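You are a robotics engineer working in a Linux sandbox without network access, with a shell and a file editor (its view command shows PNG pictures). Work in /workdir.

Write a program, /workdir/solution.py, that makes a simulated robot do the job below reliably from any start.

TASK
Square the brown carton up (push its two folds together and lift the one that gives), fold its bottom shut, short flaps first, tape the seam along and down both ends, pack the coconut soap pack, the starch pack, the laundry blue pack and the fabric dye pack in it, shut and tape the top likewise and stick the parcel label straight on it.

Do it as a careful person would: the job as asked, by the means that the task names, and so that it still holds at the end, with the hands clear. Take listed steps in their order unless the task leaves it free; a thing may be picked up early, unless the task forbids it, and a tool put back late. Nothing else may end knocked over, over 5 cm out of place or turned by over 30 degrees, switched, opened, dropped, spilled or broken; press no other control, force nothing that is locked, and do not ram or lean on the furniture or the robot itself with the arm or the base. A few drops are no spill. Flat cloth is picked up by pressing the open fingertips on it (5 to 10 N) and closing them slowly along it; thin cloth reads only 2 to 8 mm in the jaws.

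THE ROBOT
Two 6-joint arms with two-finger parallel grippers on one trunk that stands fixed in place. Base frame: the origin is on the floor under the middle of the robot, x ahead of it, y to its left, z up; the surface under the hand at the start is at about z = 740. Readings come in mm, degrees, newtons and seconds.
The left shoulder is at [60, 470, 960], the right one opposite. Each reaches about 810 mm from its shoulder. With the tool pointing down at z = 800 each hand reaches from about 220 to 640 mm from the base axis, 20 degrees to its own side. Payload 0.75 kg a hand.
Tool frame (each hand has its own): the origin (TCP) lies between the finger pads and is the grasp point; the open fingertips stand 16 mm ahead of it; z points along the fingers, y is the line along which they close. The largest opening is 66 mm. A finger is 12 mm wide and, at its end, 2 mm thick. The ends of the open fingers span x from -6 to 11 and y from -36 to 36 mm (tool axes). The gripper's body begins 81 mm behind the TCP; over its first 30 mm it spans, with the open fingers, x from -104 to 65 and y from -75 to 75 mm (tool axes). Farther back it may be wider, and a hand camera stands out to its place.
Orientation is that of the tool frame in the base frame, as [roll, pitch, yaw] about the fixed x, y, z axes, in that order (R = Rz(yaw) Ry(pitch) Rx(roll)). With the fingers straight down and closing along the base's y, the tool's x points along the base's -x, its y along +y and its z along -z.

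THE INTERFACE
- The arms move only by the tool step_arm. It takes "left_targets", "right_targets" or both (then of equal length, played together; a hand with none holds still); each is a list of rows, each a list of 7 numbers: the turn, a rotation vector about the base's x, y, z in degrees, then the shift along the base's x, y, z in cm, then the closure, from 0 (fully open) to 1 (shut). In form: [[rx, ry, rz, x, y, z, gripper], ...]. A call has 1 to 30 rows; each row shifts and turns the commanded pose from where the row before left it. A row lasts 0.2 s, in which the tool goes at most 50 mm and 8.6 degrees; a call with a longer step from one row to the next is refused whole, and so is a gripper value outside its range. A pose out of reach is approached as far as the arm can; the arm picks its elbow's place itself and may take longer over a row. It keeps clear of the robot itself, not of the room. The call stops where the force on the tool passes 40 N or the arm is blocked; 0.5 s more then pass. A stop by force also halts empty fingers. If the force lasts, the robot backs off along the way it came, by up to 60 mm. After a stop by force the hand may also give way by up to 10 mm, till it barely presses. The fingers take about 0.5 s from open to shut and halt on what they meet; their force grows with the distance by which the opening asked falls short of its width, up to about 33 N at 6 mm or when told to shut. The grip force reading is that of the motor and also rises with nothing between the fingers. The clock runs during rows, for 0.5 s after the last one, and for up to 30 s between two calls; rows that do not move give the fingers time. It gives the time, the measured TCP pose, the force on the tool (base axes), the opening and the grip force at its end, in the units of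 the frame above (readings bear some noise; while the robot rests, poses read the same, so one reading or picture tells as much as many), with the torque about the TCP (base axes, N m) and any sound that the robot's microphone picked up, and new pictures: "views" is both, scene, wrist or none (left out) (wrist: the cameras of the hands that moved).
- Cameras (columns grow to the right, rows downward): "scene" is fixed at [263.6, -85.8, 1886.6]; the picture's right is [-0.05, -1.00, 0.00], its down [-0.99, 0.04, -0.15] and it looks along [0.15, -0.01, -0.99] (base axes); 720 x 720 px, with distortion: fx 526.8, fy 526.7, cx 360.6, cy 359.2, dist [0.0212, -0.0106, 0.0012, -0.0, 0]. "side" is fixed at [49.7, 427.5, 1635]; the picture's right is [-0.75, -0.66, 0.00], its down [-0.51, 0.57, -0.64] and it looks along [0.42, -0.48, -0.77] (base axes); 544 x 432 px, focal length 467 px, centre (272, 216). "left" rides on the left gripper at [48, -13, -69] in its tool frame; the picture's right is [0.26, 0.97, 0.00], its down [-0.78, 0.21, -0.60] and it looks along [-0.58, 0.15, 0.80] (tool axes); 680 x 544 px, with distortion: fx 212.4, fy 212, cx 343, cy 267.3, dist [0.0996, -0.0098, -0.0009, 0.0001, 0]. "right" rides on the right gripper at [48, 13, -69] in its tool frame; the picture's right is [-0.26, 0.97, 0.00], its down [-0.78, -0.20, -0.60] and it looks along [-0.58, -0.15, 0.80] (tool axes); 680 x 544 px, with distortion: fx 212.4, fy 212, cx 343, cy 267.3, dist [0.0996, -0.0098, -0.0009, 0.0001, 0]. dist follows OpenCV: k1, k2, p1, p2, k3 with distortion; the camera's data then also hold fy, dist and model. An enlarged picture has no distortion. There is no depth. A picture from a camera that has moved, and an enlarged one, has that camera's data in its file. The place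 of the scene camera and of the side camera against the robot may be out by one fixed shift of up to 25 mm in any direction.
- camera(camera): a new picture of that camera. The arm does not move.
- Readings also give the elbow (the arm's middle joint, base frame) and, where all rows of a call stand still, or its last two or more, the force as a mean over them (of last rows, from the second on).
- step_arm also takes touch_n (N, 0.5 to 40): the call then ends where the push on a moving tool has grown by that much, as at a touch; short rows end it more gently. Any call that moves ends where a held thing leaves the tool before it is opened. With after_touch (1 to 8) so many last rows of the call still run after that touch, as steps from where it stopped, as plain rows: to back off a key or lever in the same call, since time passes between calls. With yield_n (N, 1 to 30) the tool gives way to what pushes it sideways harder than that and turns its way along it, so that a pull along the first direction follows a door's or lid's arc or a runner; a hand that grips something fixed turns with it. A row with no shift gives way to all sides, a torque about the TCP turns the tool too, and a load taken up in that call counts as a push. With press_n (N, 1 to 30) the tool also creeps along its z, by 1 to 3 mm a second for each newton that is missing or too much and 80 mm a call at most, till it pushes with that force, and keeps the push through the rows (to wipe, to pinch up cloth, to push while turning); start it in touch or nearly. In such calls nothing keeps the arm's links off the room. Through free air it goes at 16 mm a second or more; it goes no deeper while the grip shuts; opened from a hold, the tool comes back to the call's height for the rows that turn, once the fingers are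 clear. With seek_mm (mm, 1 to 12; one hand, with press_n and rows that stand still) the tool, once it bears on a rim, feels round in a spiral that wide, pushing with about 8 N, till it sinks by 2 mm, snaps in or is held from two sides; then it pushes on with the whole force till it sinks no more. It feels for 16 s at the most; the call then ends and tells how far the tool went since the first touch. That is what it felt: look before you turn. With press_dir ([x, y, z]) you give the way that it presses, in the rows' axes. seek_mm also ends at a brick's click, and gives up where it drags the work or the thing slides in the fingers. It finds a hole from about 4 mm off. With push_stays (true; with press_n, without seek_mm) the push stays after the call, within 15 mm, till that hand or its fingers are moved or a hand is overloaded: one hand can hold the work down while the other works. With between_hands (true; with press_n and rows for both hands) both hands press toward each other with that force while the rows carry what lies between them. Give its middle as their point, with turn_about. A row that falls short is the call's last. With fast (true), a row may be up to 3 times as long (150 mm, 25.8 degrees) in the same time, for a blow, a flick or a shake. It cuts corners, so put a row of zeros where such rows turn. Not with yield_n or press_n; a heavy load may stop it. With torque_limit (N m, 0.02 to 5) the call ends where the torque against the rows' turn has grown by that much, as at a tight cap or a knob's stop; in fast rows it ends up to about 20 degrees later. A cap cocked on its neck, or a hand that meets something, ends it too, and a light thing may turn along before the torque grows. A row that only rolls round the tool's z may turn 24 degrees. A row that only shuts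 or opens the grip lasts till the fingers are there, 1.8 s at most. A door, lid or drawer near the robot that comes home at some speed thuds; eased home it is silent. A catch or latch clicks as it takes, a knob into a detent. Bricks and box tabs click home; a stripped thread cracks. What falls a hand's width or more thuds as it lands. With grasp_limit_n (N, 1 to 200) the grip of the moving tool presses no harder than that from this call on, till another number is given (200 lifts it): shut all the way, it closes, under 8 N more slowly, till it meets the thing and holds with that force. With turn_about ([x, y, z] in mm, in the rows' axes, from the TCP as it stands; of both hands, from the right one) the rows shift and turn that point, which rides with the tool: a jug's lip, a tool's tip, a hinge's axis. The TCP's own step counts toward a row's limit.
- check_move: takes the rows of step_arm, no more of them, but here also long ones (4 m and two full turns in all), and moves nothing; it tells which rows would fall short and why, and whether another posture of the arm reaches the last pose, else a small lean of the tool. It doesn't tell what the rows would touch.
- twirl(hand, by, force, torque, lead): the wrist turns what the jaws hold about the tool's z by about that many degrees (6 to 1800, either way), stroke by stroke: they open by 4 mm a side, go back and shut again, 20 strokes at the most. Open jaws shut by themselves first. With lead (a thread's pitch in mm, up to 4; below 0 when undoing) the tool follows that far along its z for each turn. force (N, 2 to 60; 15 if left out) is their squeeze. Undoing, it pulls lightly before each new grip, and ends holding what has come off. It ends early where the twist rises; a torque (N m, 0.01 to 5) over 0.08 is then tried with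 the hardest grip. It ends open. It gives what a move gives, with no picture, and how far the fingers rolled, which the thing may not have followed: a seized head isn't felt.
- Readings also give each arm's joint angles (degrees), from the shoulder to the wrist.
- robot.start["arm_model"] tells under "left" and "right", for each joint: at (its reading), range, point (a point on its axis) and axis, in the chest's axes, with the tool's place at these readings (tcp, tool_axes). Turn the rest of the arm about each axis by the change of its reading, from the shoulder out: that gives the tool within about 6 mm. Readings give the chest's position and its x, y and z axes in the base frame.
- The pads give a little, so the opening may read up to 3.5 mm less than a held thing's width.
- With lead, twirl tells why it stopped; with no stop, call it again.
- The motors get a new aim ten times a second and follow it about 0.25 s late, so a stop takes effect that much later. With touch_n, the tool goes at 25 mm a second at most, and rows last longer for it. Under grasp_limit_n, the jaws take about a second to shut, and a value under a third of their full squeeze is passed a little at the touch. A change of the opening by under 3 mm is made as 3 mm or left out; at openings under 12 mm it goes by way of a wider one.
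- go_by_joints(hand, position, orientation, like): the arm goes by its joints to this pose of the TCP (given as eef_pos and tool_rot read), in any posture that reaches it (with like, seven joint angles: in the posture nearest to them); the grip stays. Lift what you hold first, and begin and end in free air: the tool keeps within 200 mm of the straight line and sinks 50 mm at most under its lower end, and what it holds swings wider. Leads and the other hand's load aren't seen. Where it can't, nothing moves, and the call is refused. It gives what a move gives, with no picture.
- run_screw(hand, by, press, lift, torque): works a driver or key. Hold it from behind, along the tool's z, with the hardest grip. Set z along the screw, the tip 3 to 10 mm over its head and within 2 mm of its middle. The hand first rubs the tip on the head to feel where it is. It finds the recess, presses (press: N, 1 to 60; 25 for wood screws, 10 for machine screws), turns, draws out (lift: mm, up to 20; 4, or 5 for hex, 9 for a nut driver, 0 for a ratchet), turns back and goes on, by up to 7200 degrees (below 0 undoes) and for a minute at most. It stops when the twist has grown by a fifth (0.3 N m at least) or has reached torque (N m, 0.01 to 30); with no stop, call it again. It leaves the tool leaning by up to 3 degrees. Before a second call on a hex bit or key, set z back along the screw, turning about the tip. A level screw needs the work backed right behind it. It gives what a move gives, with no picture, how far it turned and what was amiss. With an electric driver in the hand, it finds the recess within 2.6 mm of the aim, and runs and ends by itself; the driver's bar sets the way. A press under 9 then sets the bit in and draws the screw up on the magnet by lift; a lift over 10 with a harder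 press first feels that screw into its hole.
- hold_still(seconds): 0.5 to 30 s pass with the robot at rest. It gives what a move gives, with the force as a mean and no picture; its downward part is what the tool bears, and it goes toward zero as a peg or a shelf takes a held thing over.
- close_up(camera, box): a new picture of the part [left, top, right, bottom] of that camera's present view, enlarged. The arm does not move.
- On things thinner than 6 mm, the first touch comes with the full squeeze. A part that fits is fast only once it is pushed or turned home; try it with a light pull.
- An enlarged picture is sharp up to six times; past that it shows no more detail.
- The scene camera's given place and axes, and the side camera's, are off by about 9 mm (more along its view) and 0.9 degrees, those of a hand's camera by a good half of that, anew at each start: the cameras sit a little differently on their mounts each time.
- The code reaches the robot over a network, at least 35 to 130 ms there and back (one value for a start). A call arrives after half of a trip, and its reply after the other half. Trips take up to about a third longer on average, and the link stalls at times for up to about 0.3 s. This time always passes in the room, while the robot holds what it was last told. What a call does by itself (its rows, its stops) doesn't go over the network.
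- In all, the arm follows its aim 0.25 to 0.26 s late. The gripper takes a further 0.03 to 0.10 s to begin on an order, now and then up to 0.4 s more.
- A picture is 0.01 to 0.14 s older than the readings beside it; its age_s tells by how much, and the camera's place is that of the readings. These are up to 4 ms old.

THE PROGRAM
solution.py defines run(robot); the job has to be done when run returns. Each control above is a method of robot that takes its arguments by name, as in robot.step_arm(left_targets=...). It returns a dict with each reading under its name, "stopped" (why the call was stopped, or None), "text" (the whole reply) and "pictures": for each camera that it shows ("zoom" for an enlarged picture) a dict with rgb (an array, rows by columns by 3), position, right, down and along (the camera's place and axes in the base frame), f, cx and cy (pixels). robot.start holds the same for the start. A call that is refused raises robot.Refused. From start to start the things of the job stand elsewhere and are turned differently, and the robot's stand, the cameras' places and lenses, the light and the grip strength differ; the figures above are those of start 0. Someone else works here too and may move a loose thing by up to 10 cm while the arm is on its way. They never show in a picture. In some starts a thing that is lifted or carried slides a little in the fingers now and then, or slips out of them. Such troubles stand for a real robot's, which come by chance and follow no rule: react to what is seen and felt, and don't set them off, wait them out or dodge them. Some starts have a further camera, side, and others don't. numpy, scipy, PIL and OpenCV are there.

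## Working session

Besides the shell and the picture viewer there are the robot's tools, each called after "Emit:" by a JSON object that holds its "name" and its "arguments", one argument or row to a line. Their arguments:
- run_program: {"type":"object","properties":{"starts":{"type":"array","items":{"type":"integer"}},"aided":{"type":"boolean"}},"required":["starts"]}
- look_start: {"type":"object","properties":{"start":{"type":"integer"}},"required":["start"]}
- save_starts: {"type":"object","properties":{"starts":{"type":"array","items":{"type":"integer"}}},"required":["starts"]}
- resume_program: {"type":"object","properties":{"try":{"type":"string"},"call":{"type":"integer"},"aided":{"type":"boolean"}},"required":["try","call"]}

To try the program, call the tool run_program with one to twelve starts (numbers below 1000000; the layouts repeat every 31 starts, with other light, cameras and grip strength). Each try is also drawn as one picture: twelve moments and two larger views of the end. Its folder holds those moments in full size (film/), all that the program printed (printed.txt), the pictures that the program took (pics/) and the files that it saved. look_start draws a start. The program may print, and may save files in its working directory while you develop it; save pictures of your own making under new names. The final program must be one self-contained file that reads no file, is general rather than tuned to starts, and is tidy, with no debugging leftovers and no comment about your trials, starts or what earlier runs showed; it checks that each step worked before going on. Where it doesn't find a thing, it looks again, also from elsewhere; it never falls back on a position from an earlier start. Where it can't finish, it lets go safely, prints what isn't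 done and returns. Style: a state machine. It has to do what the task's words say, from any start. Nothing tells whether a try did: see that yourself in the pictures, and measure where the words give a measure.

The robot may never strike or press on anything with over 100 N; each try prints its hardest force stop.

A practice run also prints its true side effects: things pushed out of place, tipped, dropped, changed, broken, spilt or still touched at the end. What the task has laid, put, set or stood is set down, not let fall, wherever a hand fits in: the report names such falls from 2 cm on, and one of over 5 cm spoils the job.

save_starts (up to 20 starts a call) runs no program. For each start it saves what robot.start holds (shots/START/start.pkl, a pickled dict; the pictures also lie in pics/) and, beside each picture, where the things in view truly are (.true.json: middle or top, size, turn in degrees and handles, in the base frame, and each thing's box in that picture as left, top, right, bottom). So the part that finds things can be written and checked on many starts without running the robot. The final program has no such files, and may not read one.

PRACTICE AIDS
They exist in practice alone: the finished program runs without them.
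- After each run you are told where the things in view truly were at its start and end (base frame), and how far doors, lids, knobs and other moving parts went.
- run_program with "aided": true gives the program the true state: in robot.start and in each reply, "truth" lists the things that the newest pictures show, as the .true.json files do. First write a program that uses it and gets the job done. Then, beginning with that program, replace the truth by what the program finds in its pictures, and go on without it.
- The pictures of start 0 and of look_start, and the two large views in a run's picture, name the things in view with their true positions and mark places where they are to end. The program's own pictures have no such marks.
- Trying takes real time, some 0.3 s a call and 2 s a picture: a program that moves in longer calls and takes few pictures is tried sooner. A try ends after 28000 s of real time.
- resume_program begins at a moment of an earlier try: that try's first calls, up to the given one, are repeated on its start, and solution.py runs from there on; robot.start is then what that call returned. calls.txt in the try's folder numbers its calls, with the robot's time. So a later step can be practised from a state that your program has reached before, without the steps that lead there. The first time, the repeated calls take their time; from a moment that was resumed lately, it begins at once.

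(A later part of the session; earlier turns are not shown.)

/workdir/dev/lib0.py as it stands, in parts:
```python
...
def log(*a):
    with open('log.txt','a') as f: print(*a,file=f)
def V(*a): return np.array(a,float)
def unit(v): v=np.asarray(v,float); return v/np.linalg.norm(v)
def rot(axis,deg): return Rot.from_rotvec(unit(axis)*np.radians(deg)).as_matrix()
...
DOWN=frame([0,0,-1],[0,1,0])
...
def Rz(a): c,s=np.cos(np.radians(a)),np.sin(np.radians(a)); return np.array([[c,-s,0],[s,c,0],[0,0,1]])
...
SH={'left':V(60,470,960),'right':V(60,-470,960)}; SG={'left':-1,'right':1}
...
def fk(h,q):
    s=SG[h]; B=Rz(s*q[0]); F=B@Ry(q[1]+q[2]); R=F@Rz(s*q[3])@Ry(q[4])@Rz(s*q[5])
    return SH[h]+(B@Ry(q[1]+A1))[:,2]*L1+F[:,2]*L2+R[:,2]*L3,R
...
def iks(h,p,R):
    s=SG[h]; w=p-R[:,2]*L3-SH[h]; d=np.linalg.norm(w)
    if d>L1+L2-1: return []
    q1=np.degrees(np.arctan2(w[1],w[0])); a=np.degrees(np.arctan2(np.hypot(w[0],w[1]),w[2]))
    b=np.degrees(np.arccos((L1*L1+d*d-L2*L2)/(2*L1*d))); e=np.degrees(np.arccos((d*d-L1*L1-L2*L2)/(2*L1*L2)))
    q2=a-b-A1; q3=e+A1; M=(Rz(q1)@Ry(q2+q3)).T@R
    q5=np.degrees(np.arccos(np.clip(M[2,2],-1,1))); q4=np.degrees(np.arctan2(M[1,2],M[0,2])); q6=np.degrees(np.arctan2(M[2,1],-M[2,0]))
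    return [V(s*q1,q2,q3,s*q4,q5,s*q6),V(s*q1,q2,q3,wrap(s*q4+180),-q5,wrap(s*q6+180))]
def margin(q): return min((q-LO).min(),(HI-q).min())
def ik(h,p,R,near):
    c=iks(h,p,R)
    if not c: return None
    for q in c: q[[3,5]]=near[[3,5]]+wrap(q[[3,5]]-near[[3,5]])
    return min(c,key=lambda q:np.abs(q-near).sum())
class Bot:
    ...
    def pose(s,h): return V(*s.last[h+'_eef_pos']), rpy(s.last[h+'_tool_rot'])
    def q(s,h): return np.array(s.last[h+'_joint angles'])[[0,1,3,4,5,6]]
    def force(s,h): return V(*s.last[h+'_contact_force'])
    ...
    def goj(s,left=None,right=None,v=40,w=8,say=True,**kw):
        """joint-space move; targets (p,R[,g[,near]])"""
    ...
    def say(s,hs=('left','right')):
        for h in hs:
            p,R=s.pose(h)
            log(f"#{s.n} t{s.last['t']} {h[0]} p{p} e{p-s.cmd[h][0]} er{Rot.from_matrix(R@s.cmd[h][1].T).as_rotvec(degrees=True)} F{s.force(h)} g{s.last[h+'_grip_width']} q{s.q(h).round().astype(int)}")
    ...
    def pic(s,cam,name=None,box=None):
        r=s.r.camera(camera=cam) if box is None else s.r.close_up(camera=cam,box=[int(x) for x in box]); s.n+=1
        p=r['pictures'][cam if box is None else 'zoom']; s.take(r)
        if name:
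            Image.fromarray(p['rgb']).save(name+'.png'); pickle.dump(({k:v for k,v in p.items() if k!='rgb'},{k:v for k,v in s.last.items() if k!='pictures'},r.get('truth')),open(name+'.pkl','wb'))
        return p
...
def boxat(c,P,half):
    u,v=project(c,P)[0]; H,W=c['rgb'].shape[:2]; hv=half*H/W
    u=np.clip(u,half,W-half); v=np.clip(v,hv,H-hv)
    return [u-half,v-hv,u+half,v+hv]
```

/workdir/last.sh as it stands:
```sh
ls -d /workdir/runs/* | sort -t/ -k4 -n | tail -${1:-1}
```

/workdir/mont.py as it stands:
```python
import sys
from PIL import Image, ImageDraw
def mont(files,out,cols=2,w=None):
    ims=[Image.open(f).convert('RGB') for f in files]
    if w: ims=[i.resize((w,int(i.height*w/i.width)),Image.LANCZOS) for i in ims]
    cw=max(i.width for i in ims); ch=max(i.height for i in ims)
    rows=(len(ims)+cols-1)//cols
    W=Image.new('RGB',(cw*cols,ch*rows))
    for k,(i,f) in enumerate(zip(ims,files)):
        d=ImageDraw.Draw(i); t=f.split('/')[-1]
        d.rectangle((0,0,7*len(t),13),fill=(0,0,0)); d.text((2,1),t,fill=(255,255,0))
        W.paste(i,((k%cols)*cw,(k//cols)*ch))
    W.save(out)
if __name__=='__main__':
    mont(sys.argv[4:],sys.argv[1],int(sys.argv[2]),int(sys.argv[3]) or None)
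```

Emit:
{"name": "run_program", "arguments": {
  "starts": [0,31],
  "aided": true
}}

```text
start 0: the program ran to its end; ended at 85 s after 51 calls; force stops 0; side effects: none; picture: runs/007_start0/film.png
truly, at the start (base frame, mm): brown carton middle [407.0, -59.0, 742.0], turned -99.0 degrees; coconut soap pack middle [347.0, 238.0, 762.0], turned 37.0 degrees; brown carton inside top [363.0, -53.0, 818.0], turned -99.0 degrees; starch pack middle [400.0, 168.0, 761.0], turned 37.0 degrees; laundry blue pack middle [449.0, 315.0, 759.0], turned 37.0 degrees; fabric dye pack middle [502.0, 245.0, 758.0], turned 37.0 degrees; parcel label middle [483.0, -575.0, 815.0], turned -115.0 degrees; goods tray middle [425.0, 241.0, 745.0], turned -53.0 degrees; brown carton back bottom flap middle [296.0, -194.0, 751.0], turned to 0.0 degrees (shut 90.0, open 0.0); brown carton back wall middle [384.0, -208.0, 751.0], turned to 178.0 degrees (shut 90.0, open 0.0); brown carton front bottom flap middle [319.0, -46.0, 742.0], turned to 0.0 degrees (shut 90.0, open 0.0); brown carton left bottom flap middle [328.0, -12.0, 748.0], turned to 0.0 degrees (shut 90.0, open 0.0); brown carton left wall middle [412.0, -25.0, 748.0], turned to 2.0 degrees (shut 90.0, open 0.0); brown carton back top flap middle [472.0, -221.0, 751.0], turned to 0.0 degrees (shut 90.0, open 0.0); brown carton front top flap middle [495.0, -73.0, 742.0], turned to 0.0 degrees (shut 90.0, open 0.0); brown carton left top flap middle [496.0, -38.0, 748.0], turned to 0.0 degrees (shut 90.0, open 0.0)
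truly, at the end (base frame, mm): brown carton middle [407.0, -59.0, 742.0], turned -99.0 degrees; coconut soap pack middle [347.0, 238.0, 762.0], turned 37.0 degrees; brown carton inside top [363.0, -53.0, 818.0], turned -99.0 degrees; starch pack middle [400.0, 168.0, 761.0], turned 37.0 degrees; laundry blue pack middle [449.0, 315.0, 759.0], turned 37.0 degrees; fabric dye pack middle [502.0, 245.0, 758.0], turned 37.0 degrees; parcel label middle [483.0, -575.0, 815.0], turned -115.0 degrees; brown carton back top flap middle [472.0, -221.0, 751.0], turned to 0.0 degrees (shut 90.0, open 0.0); brown carton front top flap middle [495.0, -73.0, 742.0], turned to 0.0 degrees (shut 90.0, open 0.0); goods tray middle [425.0, 241.0, 745.0], turned -53.0 degrees; brown carton back wall middle [384.0, -208.0, 751.0], turned to 178.0 degrees (shut 90.0, open 0.0); brown carton left top flap middle [496.0, -38.0, 748.0], turned to 0.0 degrees (shut 90.0, open 0.0); brown carton left wall middle [412.0, -25.0, 748.0], turned to 2.0 degrees (shut 90.0, open 0.0); blue tape gun middle [468.0, -410.0, 769.0], turned -3.0 degrees; brown carton back bottom flap middle [296.0, -194.0, 751.0], turned to 0.0 degrees (shut 90.0, open 0.0); folded orange t-shirt middle [651.0, 540.0, 771.0], turned -89.0 degrees
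truly, parts that move: brown carton back bottom flap turns from 90 (shut) to 0 (open) degrees: 0 at the start, 0 to 0 on the way, 0 at the end; brown carton back wall turns from 90 (shut) to 0 (open) degrees: 178 at the start, 178 to 178 on the way, 178 at the end; brown carton front bottom flap turns from 90 (shut) to 0 (open) degrees: 0 at the start, 0 to 0 on the way, 0 at the end; brown carton left bottom flap turns from 90 (shut) to 0 (open) degrees: 0 at the start, 0 to 0 on the way, 0 at the end; brown carton left wall turns from 90 (shut) to 0 (open) degrees: 2 at the start, 2 to 2 on the way, 2 at the end; brown carton back top flap turns from 90 (shut) to 0 (open) degrees: 0 at the start, 0 to 0 on the way, 0 at the end; brown carton front top flap turns from 90 (shut) to 0 (open) degrees: 0 at the start, 0 to 0 on the way, 0 at the end; brown carton left top flap turns from 90 (shut) to 0 (open) degrees: 0 at the start, 0 to 0 on the way, 0 at the end

start 31: the program ran to its end; ended at 85 s after 51 calls; force stops 0; side effects: none; picture: runs/007_start31/film.png
truly, at the start (base frame, mm): brown carton middle [407.0, -59.0, 742.0], turned -99.0 degrees; coconut soap pack middle [347.0, 238.0, 762.0], turned 37.0 degrees; brown carton inside top [363.0, -53.0, 818.0], turned -99.0 degrees; starch pack middle [400.0, 168.0, 761.0], turned 37.0 degrees; laundry blue pack middle [449.0, 315.0, 759.0], turned 37.0 degrees; fabric dye pack middle [502.0, 245.0, 758.0], turned 37.0 degrees; parcel label middle [483.0, -575.0, 815.0], turned -115.0 degrees; brown carton back bottom flap middle [296.0, -194.0, 751.0], turned to 0.0 degrees (shut 90.0, open 0.0); brown carton front bottom flap middle [319.0, -46.0, 742.0], turned to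 0.0 degrees (shut 90.0, open 0.0); brown carton left bottom flap middle [328.0, -12.0, 748.0], turned to 0.0 degrees (shut 90.0, open 0.0); brown carton back wall middle [384.0, -208.0, 751.0], turned to 178.0 degrees (shut 90.0, open 0.0); goods tray middle [425.0, 241.0, 745.0], turned -53.0 degrees; brown carton left wall middle [412.0, -25.0, 748.0], turned to 2.0 degrees (shut 90.0, open 0.0); brown carton back top flap middle [472.0, -221.0, 751.0], turned to 0.0 degrees (shut 90.0, open 0.0); brown carton front top flap middle [495.0, -73.0, 742.0], turned to 0.0 degrees (shut 90.0, open 0.0); brown carton left top flap middle [496.0, -38.0, 748.0], turned to 0.0 degrees (shut 90.0, open 0.0)
truly, at the end (base frame, mm): brown carton middle [407.0, -59.0, 742.0], turned -99.0 degrees; coconut soap pack middle [347.0, 238.0, 762.0], turned 37.0 degrees; brown carton inside top [363.0, -53.0, 818.0], turned -99.0 degrees; starch pack middle [400.0, 168.0, 761.0], turned 37.0 degrees; laundry blue pack middle [449.0, 315.0, 759.0], turned 37.0 degrees; fabric dye pack middle [502.0, 245.0, 758.0], turned 37.0 degrees; parcel label middle [483.0, -575.0, 815.0], turned -115.0 degrees; brown carton back top flap middle [472.0, -221.0, 751.0], turned to 0.0 degrees (shut 90.0, open 0.0); brown carton front top flap middle [495.0, -73.0, 742.0], turned to 0.0 degrees (shut 90.0, open 0.0); goods tray middle [425.0, 241.0, 745.0], turned -53.0 degrees; brown carton back wall middle [384.0, -208.0, 751.0], turned to 178.0 degrees (shut 90.0, open 0.0); brown carton left top flap middle [496.0, -38.0, 748.0], turned to 0.0 degrees (shut 90.0, open 0.0); brown carton left wall middle [412.0, -25.0, 748.0], turned to 2.0 degrees (shut 90.0, open 0.0); blue tape gun middle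 [468.0, -410.0, 769.0], turned -3.0 degrees; brown carton back bottom flap middle [296.0, -194.0, 751.0], turned to 0.0 degrees (shut 90.0, open 0.0); folded orange t-shirt middle [651.0, 540.0, 771.0], turned -89.0 degrees
truly, parts that move: brown carton back bottom flap turns from 90 (shut) to 0 (open) degrees: 0 at the start, 0 to 0 on the way, 0 at the end; brown carton front bottom flap turns from 90 (shut) to 0 (open) degrees: 0 at the start, 0 to 0 on the way, 0 at the end; brown carton left bottom flap turns from 90 (shut) to 0 (open) degrees: 0 at the start, 0 to 0 on the way, 0 at the end; brown carton back wall turns from 90 (shut) to 0 (open) degrees: 178 at the start, 178 to 178 on the way, 178 at the end; brown carton left wall turns from 90 (shut) to 0 (open) degrees: 2 at the start, 2 to 2 on the way, 2 at the end; brown carton back top flap turns from 90 (shut) to 0 (open) degrees: 0 at the start, 0 to 0 on the way, 0 at the end; brown carton front top flap turns from 90 (shut) to 0 (open) degrees: 0 at the start, 0 to 0 on the way, 0 at the end; brown carton left top flap turns from 90 (shut) to 0 (open) degrees: 0 at the start, 0 to 0 on the way, 0 at the end
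```

```bash
cd /workdir; ./last.sh 2; ls -l --time-style=full-iso $(./last.sh 2| sed 's/$/\/D.pkl/'); cat > dev/fr.py <<'E'
import sys,pickle; sys.path.insert(0,'dev')
from lib0 import *
import matplotlib
E
python3 -c "import matplotlib" ; pip list 2>/dev/null | head -30; python3 -m pip list 2>/dev/null | head -30
```

```text
/workdir/runs/007_start0
/workdir/runs/007_start31
-rw-r--r-- 1 agent agent 53123 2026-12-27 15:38:26.769838361 +0000 /workdir/runs/007_start0/D.pkl
-rw-r--r-- 1 agent agent 53123 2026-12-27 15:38:30.852870301 +0000 /workdir/runs/007_start31/D.pklTraceback (most recent call last):
  File "<string>", line 1, in <module>
    import matplotlib
ModuleNotFoundError: No module named 'matplotlib'
```

```bash
cd /workdir; cat > dev/fr.py <<'E'
import sys,pickle; sys.path.insert(0,'dev')
from lib0 import *
np.set_printoptions(precision=2,suppress=True,linewidth=170)
def jac(h,q):
    p,R=fk(h,q); J=np.zeros((6,6))
    for j in range(6):
        d=np.zeros(6); d[j]=1e-3; p2,R2=fk(h,q+d); J[:3,j]=(p2-p)/1000/np.radians(1e-3); J[3:,j]=Rot.from_matrix(R2@R.T).as_rotvec()/np.radians(1e-3)
    return J
if __name__=='__main__':
  for run in ('007_start0','007_start31'):
    D=pickle.load(open(f'runs/{run}/D.pkl','rb'))
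    for h in SH:
        qc=np.array([ik(h,*d[h][0],d[h][2]) for d in D]); qm=np.array([ik(h,*d[h][1],d[h][2]) for d in D])
        tau=np.array([jac(h,q).T@np.r_[d[h][3],d[h][4]] for d,q in zip(D,qm)])
        e=qm-qc; dq=np.diff(qm,axis=0); dc=np.diff(qc,axis=0)
        print(run,h)
        for j in range(6):
            up=dq[:,j]>.4; dn=dq[:,j]<-.4
            k=np.polyfit(e[1:,j],tau[1:,j],1); res=np.std(np.polyval(k,e[1:,j])-tau[1:,j])
            print(' j',j+1,'up %.2f±%.2f dn %.2f±%.2f'%(e[1:,j][up].mean(),e[1:,j][up].std(),e[1:,j][dn].mean(),e[1:,j][dn].std()),'tau/deg',k,'res %.3f'%res,'tau up %.2f±%.2f dn %.2f±%.2f'%(tau[1:,j][up].mean(),tau[1:,j][up].std(),tau[1:,j][dn].mean(),tau[1:,j][dn].std()))
        if run=='007_start0' and h=='right':
            for i in range(1,16): print(dc[i-1],e[i],tau[i])
E
python3 dev/fr.py
```

```text
007_start0 left
 j 1 up -0.27±0.33 dn 0.18±0.32 tau/deg [-0.1  -0.08] res 0.514 tau up -0.20±0.55 dn 0.10±0.42
 j 2 up -0.78±0.17 dn 1.03±0.21 tau/deg [0.03 0.47] res 1.043 tau up 0.62±0.96 dn 0.53±0.82
 j 3 up -0.33±0.35 dn 0.60±0.30 tau/deg [ 5.09 -0.6 ] res 1.906 tau up -3.33±0.73 dn 3.50±0.92
 j 4 up -0.33±0.58 dn 0.39±0.83 tau/deg [ 0.   -0.01] res 0.280 tau up 0.01±0.22 dn -0.06±0.31
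 j 5 up -0.26±0.28 dn 0.31±0.31 tau/deg [-3.24  0.24] res 1.612 tau up 1.70±1.39 dn -1.55±1.29
 j 6 up 0.10±0.84 dn -0.08±0.70 tau/deg [-0.02 -0.  ] res 0.037 tau up -0.02±0.04 dn 0.02±0.03
007_start0 right
 j 1 up -0.35±0.32 dn -0.08±0.29 tau/deg [0.27 0.01] res 0.779 tau up -0.33±0.83 dn 0.18±0.53
 j 2 up -0.69±0.29 dn 1.20±0.31 tau/deg [0.16 0.69] res 1.256 tau up 0.85±1.16 dn 0.65±0.98
 j 3 up -0.29±0.29 dn 0.66±0.37 tau/deg [ 3.91 -0.31] res 2.078 tau up -3.07±0.89 dn 3.54±0.93
 j 4 up 0.41±0.53 dn 0.49±0.81 tau/deg [-0.11  0.04] res 0.281 tau up 0.09±0.28 dn -0.07±0.28
 j 5 up 0.28±0.61 dn 0.57±0.48 tau/deg [-1.89  0.95] res 1.730 tau up 1.26±1.66 dn -1.02±1.51
 j 6 up -0.35±0.65 dn -0.09±0.57 tau/deg [0.   0.01] res 0.036 tau up 0.01±0.04 dn 0.00±0.04
[-21.25  12.27  10.17   6.35 -13.27 -57.56] [-0.32 -0.84 -0.11  0.72  0.71 -0.11] [-0.02 -1.87 -1.7   0.1  -0.11  0.05]
[0. 0. 0. 0. 0. 0.] [-0.34 -0.78  0.04  0.69  0.62 -0.24] [ 0.37 -1.71 -1.11  0.23  0.24  0.05]
[-0.17 -2.64  1.87 -0.15 -1.86  1.35] [-0.31  1.3  -0.05  0.88  0.65 -0.88] [-0.23 -0.57 -4.2   0.16 -2.61 -0.02]
[ 1.64 -0.31 -0.61  1.02 -0.79  3.93] [-0.59  1.15  0.57  0.79  0.46 -0.7 ] [-0.48  1.66 -0.13 -0.32 -0.82 -0.04]
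[ 0.38  1.37 -2.11 -0.61  2.88 -1.37] [-0.57 -0.25  0.9   1.03 -0.05 -0.32] [ 0.19  1.67  3.46 -0.06  1.49  0.06]
[ -4.07  -4.49  10.45 -22.65 -39.93  92.96] [ 0.5   1.32 -0.11 -1.02  0.56  0.66] [ 0.67  0.23 -3.65 -0.06 -2.21  0.04]
[-0.13 -0.67  2.55 -2.16 -4.64  2.56] [ 0.35  1.23  0.15 -0.85  0.35  0.58] [ 0.51  0.74 -3.04 -0.05 -1.82  0.05]
[ 1.04  0.79 -1.21 -2.2  -0.71  0.13] [-0.07  0.43  1.29 -0.74 -0.07  0.84] [-0.89  2.48  2.68  0.1   1.11  0.02]
[-0.89 -0.38 -0.71  2.56  1.76 -5.8 ] [ 0.33  0.83  1.06 -0.83 -0.3   0.93] [ 0.55  3.33  2.98  0.33  0.7  -0.04]
[  8.51 -16.    14.9   29.82   4.61 -89.61] [-0.71  1.01 -0.05  1.18 -0.05 -1.23] [-0.36  0.51 -2.99  0.03 -2.13 -0.03]
[-1.29  0.49  0.48  2.36 -3.48 -2.3 ] [-0.14  0.48 -0.36  1.06  1.01 -0.95] [ 0.26 -0.13 -1.43  0.13 -0.59 -0.02]
[ 1.55 -2.17 -0.45 -5.63  2.7   8.  ] [-0.67  0.92  0.18  1.67  0.1  -1.87] [-0.27  1.76 -0.38 -0.02 -0.94  0.02]
[ 2.96  2.82 -4.43 -6.39  2.51  6.71] [-0.67 -0.93  0.67  1.73  0.13 -1.68] [-0.19  0.4   3.3  -0.12  1.71  0.01]
[  8.39   2.97  -4.95 -31.58   4.61  82.18] [ 0.03 -0.81  0.88 -0.56 -0.17  0.29] [-1.65  0.49  3.29  0.17  1.84  0.01]
[ 2.43  1.77 -4.07 -1.74  5.84  2.08] [ 0.09 -0.92  1.04 -0.54 -0.34  0.04] [-1.22  0.84  3.78  0.51  2.01  0.05]
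007_start31 left
 j 1 up -0.28±0.51 dn 0.16±0.34 tau/deg [-0.08  0.01] res 0.507 tau up -0.12±0.45 dn 0.08±0.46
 j 2 up -0.94±0.22 dn 0.95±0.14 tau/deg [0.05 0.46] res 0.980 tau up 0.61±0.83 dn 0.33±0.69
 j 3 up -0.49±0.39 dn 0.64±0.40 tau/deg [ 3.89 -0.23] res 2.206 tau up -3.39±0.80 dn 3.36±0.96
 j 4 up -0.04±0.71 dn 0.51±0.97 tau/deg [0.   0.03] res 0.256 tau up 0.05±0.15 dn -0.03±0.30
 j 5 up -0.09±0.41 dn 0.49±0.40 tau/deg [-2.63  0.52] res 1.661 tau up 1.59±1.36 dn -1.60±1.49
 j 6 up -0.12±1.08 dn -0.23±0.70 tau/deg [-0.01  0.  ] res 0.034 tau up -0.01±0.03 dn 0.02±0.03
007_start31 right
 j 1 up -0.37±0.30 dn -0.06±0.28 tau/deg [0.32 0.01] res 0.792 tau up -0.32±0.86 dn 0.10±0.63
 j 2 up -0.65±0.30 dn 1.19±0.37 tau/deg [0.06 0.53] res 1.191 tau up 0.69±1.12 dn 0.68±0.87
 j 3 up -0.50±0.36 dn 0.47±0.44 tau/deg [3.61 0.13] res 2.179 tau up -2.96±0.85 dn 3.20±1.62
 j 4 up 0.47±0.57 dn 0.60±0.84 tau/deg [-0.11  0.07] res 0.288 tau up 0.16±0.24 dn -0.07±0.31
 j 5 up 0.42±0.56 dn 0.72±0.57 tau/deg [-1.53  0.84] res 1.893 tau up 0.99±2.07 dn -1.38±1.23
 j 6 up -0.32±0.65 dn 0.06±0.60 tau/deg [0.   0.01] res 0.038 tau up 0.00±0.04 dn -0.00±0.03
```

```bash
cd /workdir; cat > dev/fr2.py <<'E'
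import sys,pickle; sys.path.insert(0,'dev')
from fr import *
from scipy.optimize import least_squares
for run in ('007_start0','007_start31'):
    D=pickle.load(open(f'runs/{run}/D.pkl','rb'))
    for h in SH:
        qm=np.array([ik(h,*d[h][1],d[h][2]) for d in D])
        def f(x,full=False):
            Ro=Rot.from_rotvec(x[3:6],degrees=True).as_matrix()
            qc=np.array([ik(h,d[h][0][0]+x[:3],d[h][0][1]@Ro,d[h][2]) for d in D])
            pred=np.clip(qm[:-1],qc[1:]+x[12:18]-x[6:12],qc[1:]+x[12:18]+x[6:12])
            if full: return qc,pred
            return np.r_[(pred-qm[1:]).ravel(),x[12:18]*.3]
        r=least_squares(f,np.r_[np.zeros(6),np.ones(6)*.4,np.zeros(6)],diff_step=1e-3,loss='soft_l1',f_scale=.1,x_scale=[1]*3+[.2]*15)
        x=r.x; qc,pred=f(x,True); print(run,h,'off',x[:6],'delta',x[6:12],'bias',x[12:],'res',(pred-qm[1:]).std(0))
        print('   cmd0',D[0][h][0][0]+x[:3],Rot.from_matrix(D[0][h][0][1]@Rot.from_rotvec(x[3:6],degrees=True).as_matrix()).as_euler('xyz',degrees=True),'pos res',np.std([fk(h,a)[0]-fk(h,b)[0] for a,b in zip(pred,qm[1:])],0))
        e=(qm-qc)[1:]; F=np.array([d[h][3] for d in D[1:]]); T=np.array([d[h][4] for d in D[1:]]); J=[jac(h,q) for q in qm[1:]]
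        for nm,sel in (('pinv',lambda J:np.linalg.pinv(J[:3].T)),('full',lambda J:np.linalg.inv(J.T)[:3])):
            A=np.concatenate([np.c_[sel(j)*ee,sel(j)] for j,ee in zip(J,e)]); k=np.linalg.lstsq(A,F.ravel(),rcond=None)[0]; print('   ',nm,k,np.std(A@k-F.ravel()),F.std())
E
python3 dev/fr2.py
```

```text
007_start0 left off [ 0.73 -0.24  9.12  0.64 -0.96  0.01] delta [0.19 0.97 0.42 0.23 0.23 0.21] bias [-0.04  1.16  0.49  0.11 -0.25  0.  ] res [0.12 0.21 0.19 0.14 0.15 0.17]
   cmd0 [ 369.73  196.96 1015.12] [-179.76    0.56  179.89] pos res [0.78 0.65 1.6 ]
    pinv [ 0.33  1.74 10.52  1.03  3.23 -0.   -1.56 -0.91 -6.35  3.18  2.28  0.  ] 3.2977118265684915 6.825192495099
    full [ 0.18  2.17  2.16  4.92  0.66  0.15 -0.99 -2.51 -1.31  0.76 -0.34  0.99] 2.2710496971469425 6.825192495099
007_start0 right off [ 1.4  -0.71  9.21 -0.83 -0.79  0.16] delta [0.18 0.99 0.52 0.24 0.24 0.25] bias [ 0.16  1.01  0.64 -0.01 -0.14  0.  ] res [0.11 0.18 0.19 0.21 0.19 0.21]
   cmd0 [ 325.7  -143.81 1055.31] [179.67   0.39 179.94] pos res [0.61 0.76 1.46]
    pinv [ 2.64  1.45  8.12  6.73  2.44  0.   -0.68  0.27 -6.66 -0.27  3.25  0.  ] 3.385425978556062 6.831150865986817
    full [ 0.78  1.92  1.83  2.   -0.9  -0.28  0.38 -1.52 -0.95 -0.81 -0.26 -0.63] 2.487268840439638 6.831150865986817
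007_start31 left off [ 1.11 -1.25 10.31  0.92 -1.01  0.18] delta [0.19 0.99 0.48 0.17 0.26 0.19] bias [-0.09  1.04  0.69  0.1  -0.19 -0.  ] res [0.12 0.21 0.21 0.19 0.19 0.23]
   cmd0 [ 330.71  128.55 1014.21] [-179.58    0.61  179.82] pos res [0.69 0.67 1.6 ]
    pinv [  1.03   1.7    9.59   3.69   3.63  -0.    -1.93   0.97 -10.08   4.03   5.51   0.  ] 3.3101541536219585 6.830342615631634
    full [ 0.06  2.03  2.11  2.51 -0.5   0.21 -1.62 -2.25 -1.71  2.13 -0.59  1.71] 2.5841690596466806 6.830342615631634
007_start31 right off [ 0.31  0.63  9.69 -0.94 -0.68  0.08] delta [0.22 0.93 0.49 0.2  0.22 0.29] bias [-0.02  1.07  0.49  0.03 -0.09 -0.  ] res [0.11 0.21 0.22 0.19 0.23 0.22]
   cmd0 [ 334.21 -117.77 1034.49] [179.66   0.38 179.92] pos res [0.67 0.79 1.53]
    pinv [ 0.86  1.55  9.03  5.18  4.7   0.   -0.45 -0.09 -6.05  0.25  3.37  0.  ] 3.4793143735917336 6.983526749623171
    full [ 0.98  2.04  1.52  2.99 -1.62 -0.22  0.43 -1.68 -0.45 -0.64 -0.14 -0.41] 3.037179141514822 6.983526749623171
```

```bash
cd /workdir; cat > dev/e5.py <<'E'
CAMX={'left':V(48,-13,-69),'right':V(48,13,-69)}
def run(robot):
    b=Bot(robot); rng=np.random.default_rng(2); D=[]
    c=b.truth['c']; C=V(*c['centre']); u=Rz(c['yaw'])@X; M=C+u*75
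    park={'left':V(350,450,1080),'right':V(350,-450,1080)}
    for h in SH:
        b.last=robot.go_by_joints(hand=h,position=list(park[h]),orientation=[180,0,180]); b.cmd[h]=(park[h],DOWN); b.say([h]); log({k:v for k,v in b.last.items() if not k.startswith(('left_','right_','chest')) and k not in('text','truth')})
    def rec():
        D.append({h:(b.cmd[h],b.pose(h),b.q(h),b.force(h),V(*b.last[h+'_wrist_torque'])) for h in SH}|{'t':b.last['t']})
    rec(); sc=b.pic('scene','scene'); b.pic('scene','zoom',boxat(sc,M,130))
    for h in SH:
        for k in range(16):
            while True:
                s=-SG[h]; p=M+V(rng.uniform(-130,130),s*rng.uniform(-100,250),rng.uniform(170,330))
                R=rot(V(*rng.normal(size=2),0),rng.uniform(0,75))@Rz(rng.uniform(-120,120))@DOWN
                c=[q for q in iks(h,p,R) if margin(q)>10 and abs(q[3])<110]
                d=R.T@unit(M-p-R@CAMX[h])
                if c and d@unit([-.3,0,.95])>.9 and (p-R[:,2]*200)[2]>950: break
            b.goj(**{h:(p,R,0,c[0])}); rec(); b.pic(h,f'{h}{k:02d}')
        b.goj(**{h:(park[h],DOWN,0,V(0,0,90,0,90,0))}); rec()
    pickle.dump(D,open('D.pkl','wb'))
E
cat dev/lib0.py dev/e5.py > solution.py
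```

```text
(no output)
```

Emit:
{"name": "run_program", "arguments": {
  "starts": [0,4,15],
  "aided": true
}}

```text
start 0: the program ran to its end; ended at 121 s after 70 calls; force stops 0; side effects: none; picture: runs/008_start0/film.png
truly, at the start (base frame, mm): brown carton middle [407.0, -59.0, 742.0], turned -99.0 degrees; coconut soap pack middle [347.0, 238.0, 762.0], turned 37.0 degrees; brown carton inside top [363.0, -53.0, 818.0], turned -99.0 degrees; starch pack middle [400.0, 168.0, 761.0], turned 37.0 degrees; laundry blue pack middle [449.0, 315.0, 759.0], turned 37.0 degrees; fabric dye pack middle [502.0, 245.0, 758.0], turned 37.0 degrees; parcel label middle [483.0, -575.0, 815.0], turned -115.0 degrees; goods tray middle [425.0, 241.0, 745.0], turned -53.0 degrees; brown carton back bottom flap middle [296.0, -194.0, 751.0], turned to 0.0 degrees (shut 90.0, open 0.0); brown carton back wall middle [384.0, -208.0, 751.0], turned to 178.0 degrees (shut 90.0, open 0.0); brown carton front bottom flap middle [319.0, -46.0, 742.0], turned to 0.0 degrees (shut 90.0, open 0.0); brown carton left bottom flap middle [328.0, -12.0, 748.0], turned to 0.0 degrees (shut 90.0, open 0.0); brown carton left wall middle [412.0, -25.0, 748.0], turned to 2.0 degrees (shut 90.0, open 0.0); brown carton back top flap middle [472.0, -221.0, 751.0], turned to 0.0 degrees (shut 90.0, open 0.0); brown carton front top flap middle [495.0, -73.0, 742.0], turned to 0.0 degrees (shut 90.0, open 0.0); brown carton left top flap middle [496.0, -38.0, 748.0], turned to 0.0 degrees (shut 90.0, open 0.0)
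truly, at the end (base frame, mm): brown carton middle [407.0, -59.0, 742.0], turned -99.0 degrees; coconut soap pack middle [347.0, 238.0, 762.0], turned 37.0 degrees; brown carton inside top [363.0, -53.0, 818.0], turned -99.0 degrees; starch pack middle [400.0, 168.0, 761.0], turned 37.0 degrees; laundry blue pack middle [449.0, 315.0, 759.0], turned 37.0 degrees; fabric dye pack middle [502.0, 245.0, 758.0], turned 37.0 degrees; parcel label middle [483.0, -575.0, 815.0], turned -115.0 degrees; orange t-shirt middle [404.0, 584.0, 776.0], its own corners (two of the hem, then the upper outer ends) [[325.0, 580.0, 745.0], [397.0, 588.0, 745.0], [453.0, 486.0, 745.0], [349.0, 661.0, 745.0]], the middle of its top edge [488.0, 561.0, 749.0], 20% lying open; blue tape gun middle [468.0, -410.0, 769.0], turned -3.0 degrees; white wash basket middle [401.0, 575.0, 780.0], turned -90.0 degrees; label feeder middle [506.0, -586.0, 777.0], turned -115.0 degrees; brown carton right wall middle [379.0, -242.0, 744.0], turned to 2.0 degrees (shut 90.0, open 0.0); brown carton right top flap middle [463.0, -255.0, 744.0], turned to -0.0 degrees (shut 90.0, open 0.0); brown carton right bottom flap middle [295.0, -229.0, 744.0], turned to -0.0 degrees (shut 90.0, open 0.0); goods tray middle [425.0, 241.0, 745.0], turned -53.0 degrees; brown carton back wall middle [384.0, -208.0, 751.0], turned to 178.0 degrees (shut 90.0, open 0.0)
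truly, parts that move: brown carton back bottom flap turns from 90 (shut) to 0 (open) degrees: 0 at the start, 0 to 0 on the way, 0 at the end; brown carton back wall turns from 90 (shut) to 0 (open) degrees: 178 at the start, 178 to 178 on the way, 178 at the end; brown carton front bottom flap turns from 90 (shut) to 0 (open) degrees: 0 at the start, 0 to 0 on the way, 0 at the end; brown carton left bottom flap turns from 90 (shut) to 0 (open) degrees: 0 at the start, 0 to 0 on the way, 0 at the end; brown carton left wall turns from 90 (shut) to 0 (open) degrees: 2 at the start, 2 to 2 on the way, 2 at the end; brown carton back top flap turns from 90 (shut) to 0 (open) degrees: 0 at the start, 0 to 0 on the way, 0 at the end; brown carton front top flap turns from 90 (shut) to 0 (open) degrees: 0 at the start, 0 to 0 on the way, 0 at the end; brown carton left top flap turns from 90 (shut) to 0 (open) degrees: 0 at the start, 0 to 0 on the way, 0 at the end

start 4: the program ran to its end; ended at 129 s after 70 calls; force stops 0; side effects: none; picture: runs/008_start4/film.png
truly, at the start (base frame, mm): brown carton middle [446.0, 40.0, 742.0], turned -90.0 degrees; coconut soap pack middle [499.0, 308.0, 762.0], turned 55.0 degrees; brown carton inside top [401.0, 40.0, 818.0], turned -90.0 degrees; starch pack middle [572.0, 259.0, 761.0], turned 55.0 degrees; laundry blue pack middle [572.0, 414.0, 759.0], turned 55.0 degrees; fabric dye pack middle [644.0, 364.0, 758.0], turned 55.0 degrees; parcel label middle [420.0, -472.0, 815.0], turned -90.0 degrees; brown carton back bottom flap middle [357.0, -110.0, 751.0], turned to 0.0 degrees (shut 90.0, open 0.0); brown carton back wall middle [446.0, -110.0, 751.0], turned to 178.0 degrees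 (shut 90.0, open 0.0); brown carton front bottom flap middle [357.0, 40.0, 742.0], turned to 0.0 degrees (shut 90.0, open 0.0); brown carton left bottom flap middle [361.0, 75.0, 748.0], turned to 0.0 degrees (shut 90.0, open 0.0); brown carton left wall middle [446.0, 75.0, 748.0], turned to 2.0 degrees (shut 90.0, open 0.0); brown carton back top flap middle [535.0, -110.0, 751.0], turned to 0.0 degrees (shut 90.0, open 0.0); goods tray middle [572.0, 336.0, 745.0], turned -35.0 degrees; brown carton left top flap middle [531.0, 75.0, 748.0], turned to 0.0 degrees (shut 90.0, open 0.0); brown carton front top flap middle [535.0, 40.0, 742.0], turned to 0.0 degrees (shut 90.0, open 0.0)
truly, at the end (base frame, mm): brown carton middle [446.0, 40.0, 742.0], turned -90.0 degrees; coconut soap pack middle [499.0, 308.0, 762.0], turned 55.0 degrees; brown carton inside top [401.0, 40.0, 818.0], turned -90.0 degrees; starch pack middle [572.0, 259.0, 761.0], turned 55.0 degrees; laundry blue pack middle [572.0, 414.0, 759.0], turned 55.0 degrees; fabric dye pack middle [644.0, 364.0, 758.0], turned 55.0 degrees; parcel label middle [420.0, -472.0, 815.0], turned -90.0 degrees; label feeder middle [446.0, -472.0, 777.0], turned -90.0 degrees; blue tape gun middle [451.0, -314.0, 769.0], turned 0.0 degrees; orange t-shirt middle [404.0, 684.0, 776.0], its own corners (two of the hem, then the upper outer ends) [[325.0, 680.0, 745.0], [397.0, 688.0, 745.0], [453.0, 586.0, 745.0], [349.0, 761.0, 745.0]], the middle of its top edge [488.0, 661.0, 749.0], 20% lying open; white wash basket middle [401.0, 675.0, 780.0], turned -90.0 degrees; goods tray middle [572.0, 336.0, 745.0], turned -35.0 degrees; brown carton right bottom flap middle [361.0, -145.0, 744.0], turned to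 -0.0 degrees (shut 90.0, open 0.0)
truly, parts that move: brown carton back bottom flap turns from 90 (shut) to 0 (open) degrees: 0 at the start, 0 to 0 on the way, 0 at the end; brown carton back wall turns from 90 (shut) to 0 (open) degrees: 178 at the start, 178 to 178 on the way, 178 at the end; brown carton front bottom flap turns from 90 (shut) to 0 (open) degrees: 0 at the start, 0 to 0 on the way, 0 at the end; brown carton left bottom flap turns from 90 (shut) to 0 (open) degrees: 0 at the start, 0 to 0 on the way, 0 at the end; brown carton left wall turns from 90 (shut) to 0 (open) degrees: 2 at the start, 2 to 2 on the way, 2 at the end; brown carton back top flap turns from 90 (shut) to 0 (open) degrees: 0 at the start, 0 to 0 on the way, 0 at the end; brown carton left top flap turns from 90 (shut) to 0 (open) degrees: 0 at the start, 0 to 0 on the way, 0 at the end; brown carton front top flap turns from 90 (shut) to 0 (open) degrees: 0 at the start, 0 to 0 on the way, 0 at the end

start 15: the program ran to its end; ended at 124 s after 70 calls; force stops 0; side effects: none; picture: runs/008_start15/film.png
truly, at the start (base frame, mm): brown carton middle [446.0, -10.0, 742.0], turned -90.0 degrees; coconut soap pack middle [427.0, 347.0, 762.0], turned -34.0 degrees; brown carton inside top [401.0, -10.0, 818.0], turned -90.0 degrees; starch pack middle [377.0, 274.0, 761.0], turned -34.0 degrees; laundry blue pack middle [533.0, 274.0, 759.0], turned -34.0 degrees; fabric dye pack middle [483.0, 202.0, 758.0], turned -34.0 degrees; parcel label middle [420.0, -522.0, 815.0], turned -90.0 degrees; brown carton back bottom flap middle [357.0, -160.0, 751.0], turned to 0.0 degrees (shut 90.0, open 0.0); brown carton back wall middle [446.0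, -160.0, 751.0], turned to 178.0 degrees (shut 90.0, open 0.0); brown carton front bottom flap middle [357.0, -10.0, 742.0], turned to 0.0 degrees (shut 90.0, open 0.0); brown carton left bottom flap middle [361.0, 25.0, 748.0], turned to 0.0 degrees (shut 90.0, open 0.0); goods tray middle [455.0, 274.0, 745.0], turned -124.0 degrees; brown carton left wall middle [446.0, 25.0, 748.0], turned to 2.0 degrees (shut 90.0, open 0.0); brown carton back top flap middle [535.0, -160.0, 751.0], turned to 0.0 degrees (shut 90.0, open 0.0); brown carton front top flap middle [535.0, -10.0, 742.0], turned to 0.0 degrees (shut 90.0, open 0.0); brown carton left top flap middle [531.0, 25.0, 748.0], turned to 0.0 degrees (shut 90.0, open 0.0)
truly, at the end (base frame, mm): brown carton middle [446.0, -10.0, 742.0], turned -90.0 degrees; coconut soap pack middle [427.0, 347.0, 762.0], turned -34.0 degrees; brown carton inside top [401.0, -10.0, 818.0], turned -90.0 degrees; starch pack middle [377.0, 274.0, 761.0], turned -34.0 degrees; laundry blue pack middle [533.0, 274.0, 759.0], turned -34.0 degrees; fabric dye pack middle [483.0, 202.0, 758.0], turned -34.0 degrees; parcel label middle [420.0, -522.0, 815.0], turned -90.0 degrees; label feeder middle [446.0, -522.0, 777.0], turned -90.0 degrees; blue tape gun middle [451.0, -364.0, 769.0], turned 0.0 degrees; orange t-shirt middle [404.0, 634.0, 776.0], its own corners (two of the hem, then the upper outer ends) [[325.0, 630.0, 745.0], [397.0, 638.0, 745.0], [453.0, 536.0, 745.0], [349.0, 711.0, 745.0]], the middle of its top edge [488.0, 611.0, 749.0], 20% lying open; white wash basket middle [401.0, 625.0, 780.0], turned -90.0 degrees; goods tray middle [455.0, 274.0, 745.0], turned -124.0 degrees; brown carton right bottom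 flap middle [361.0, -195.0, 744.0], turned to -0.0 degrees (shut 90.0, open 0.0); brown carton right wall middle [446.0, -195.0, 744.0], turned to 2.0 degrees (shut 90.0, open 0.0); brown carton back bottom flap middle [357.0, -160.0, 751.0], turned to 0.0 degrees (shut 90.0, open 0.0); brown carton back wall middle [446.0, -160.0, 751.0], turned to 178.0 degrees (shut 90.0, open 0.0)
truly, parts that move: brown carton back bottom flap turns from 90 (shut) to 0 (open) degrees: 0 at the start, 0 to 0 on the way, 0 at the end; brown carton back wall turns from 90 (shut) to 0 (open) degrees: 178 at the start, 178 to 178 on the way, 178 at the end; brown carton front bottom flap turns from 90 (shut) to 0 (open) degrees: 0 at the start, 0 to 0 on the way, 0 at the end; brown carton left bottom flap turns from 90 (shut) to 0 (open) degrees: 0 at the start, 0 to 0 on the way, 0 at the end; brown carton left wall turns from 90 (shut) to 0 (open) degrees: 2 at the start, 2 to 2 on the way, 2 at the end; brown carton back top flap turns from 90 (shut) to 0 (open) degrees: 0 at the start, 0 to 0 on the way, 0 at the end; brown carton front top flap turns from 90 (shut) to 0 (open) degrees: 0 at the start, 0 to 0 on the way, 0 at the end; brown carton left top flap turns from 90 (shut) to 0 (open) degrees: 0 at the start, 0 to 0 on the way, 0 at the end
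```

```bash
cd /workdir; ls -l --time-style=full-iso $(./last.sh 3| sed 's/$/\/log.txt/'); R=runs/008_start0; head -8 $R/log.txt; grep -c . $R/log.txt; grep -h -A1 -e STOP -e NOTE runs/008*/log.txt | head; python3 mont.py v/a.png 4 400 $R/left0[0-5].png $R/right0[0-5].png
```

```text
-rw-r--r-- 1 agent agent 4527 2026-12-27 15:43:52.482804569 +0000 /workdir/runs/008_start0/log.txt
-rw-r--r-- 1 agent agent 4545 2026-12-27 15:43:55.146404178 +0000 /workdir/runs/008_start15/log.txt
-rw-r--r-- 1 agent agent 4550 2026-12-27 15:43:57.642404284 +0000 /workdir/runs/008_start4/log.txt
#0 t1.5 l p[ 354.7  448.2 1071.9] e[ 4.7 -1.8 -8.1] er[ 0.   1.3 -0.1] F[11.6 -1.5  2.6] g65.9 q[  4 -11 100   0  92   4]
{'stopped': None, 't': 1.5, 'pictures': {}}
#0 t3.2 r p[ 354.2 -448.2 1073.2] e[ 4.2  1.8 -6.8] er[-0.2  1.2  0.1] F[11.2  1.1  3.9] g65.9 q[  4 -11 100   0  93   4]
{'stopped': None, 't': 3.2, 'pictures': {}}
#3 t6.8 l p[ 399.4   81.1 1030.3] e[ 1.3  2.3 -5.8] er[0.8 0.6 0.1] F[-13.2  10.5  -4.4] g65.9 q[36 32 56 35 94 85]
#5 t8.5 l p[419.2  36.1 970.6] e[-0.   1.1 -6.6] er[0.6 0.9 0.3] F[-16.2  15.7  -5.8] g65.9 q[46 49 31 14 99 73]
#7 t11.7 l p[ 398.1   93.6 1008.3] e[  1.8  -1.4 -23.8] er[ 1.8  1.9 -0.7] F[ 15.5 -10.1   2.5] g65.9 q[ 34  29  66  38  87 143]
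#9 t17.0 l p[ 414.5  103.8 1000. ] e[  1.3   0.7 -25.7] er[2.  2.5 0.4] F[ 7.1 -5.4 -2. ] g65.9 q[ 39  28  64  19  85 -19]
38
```

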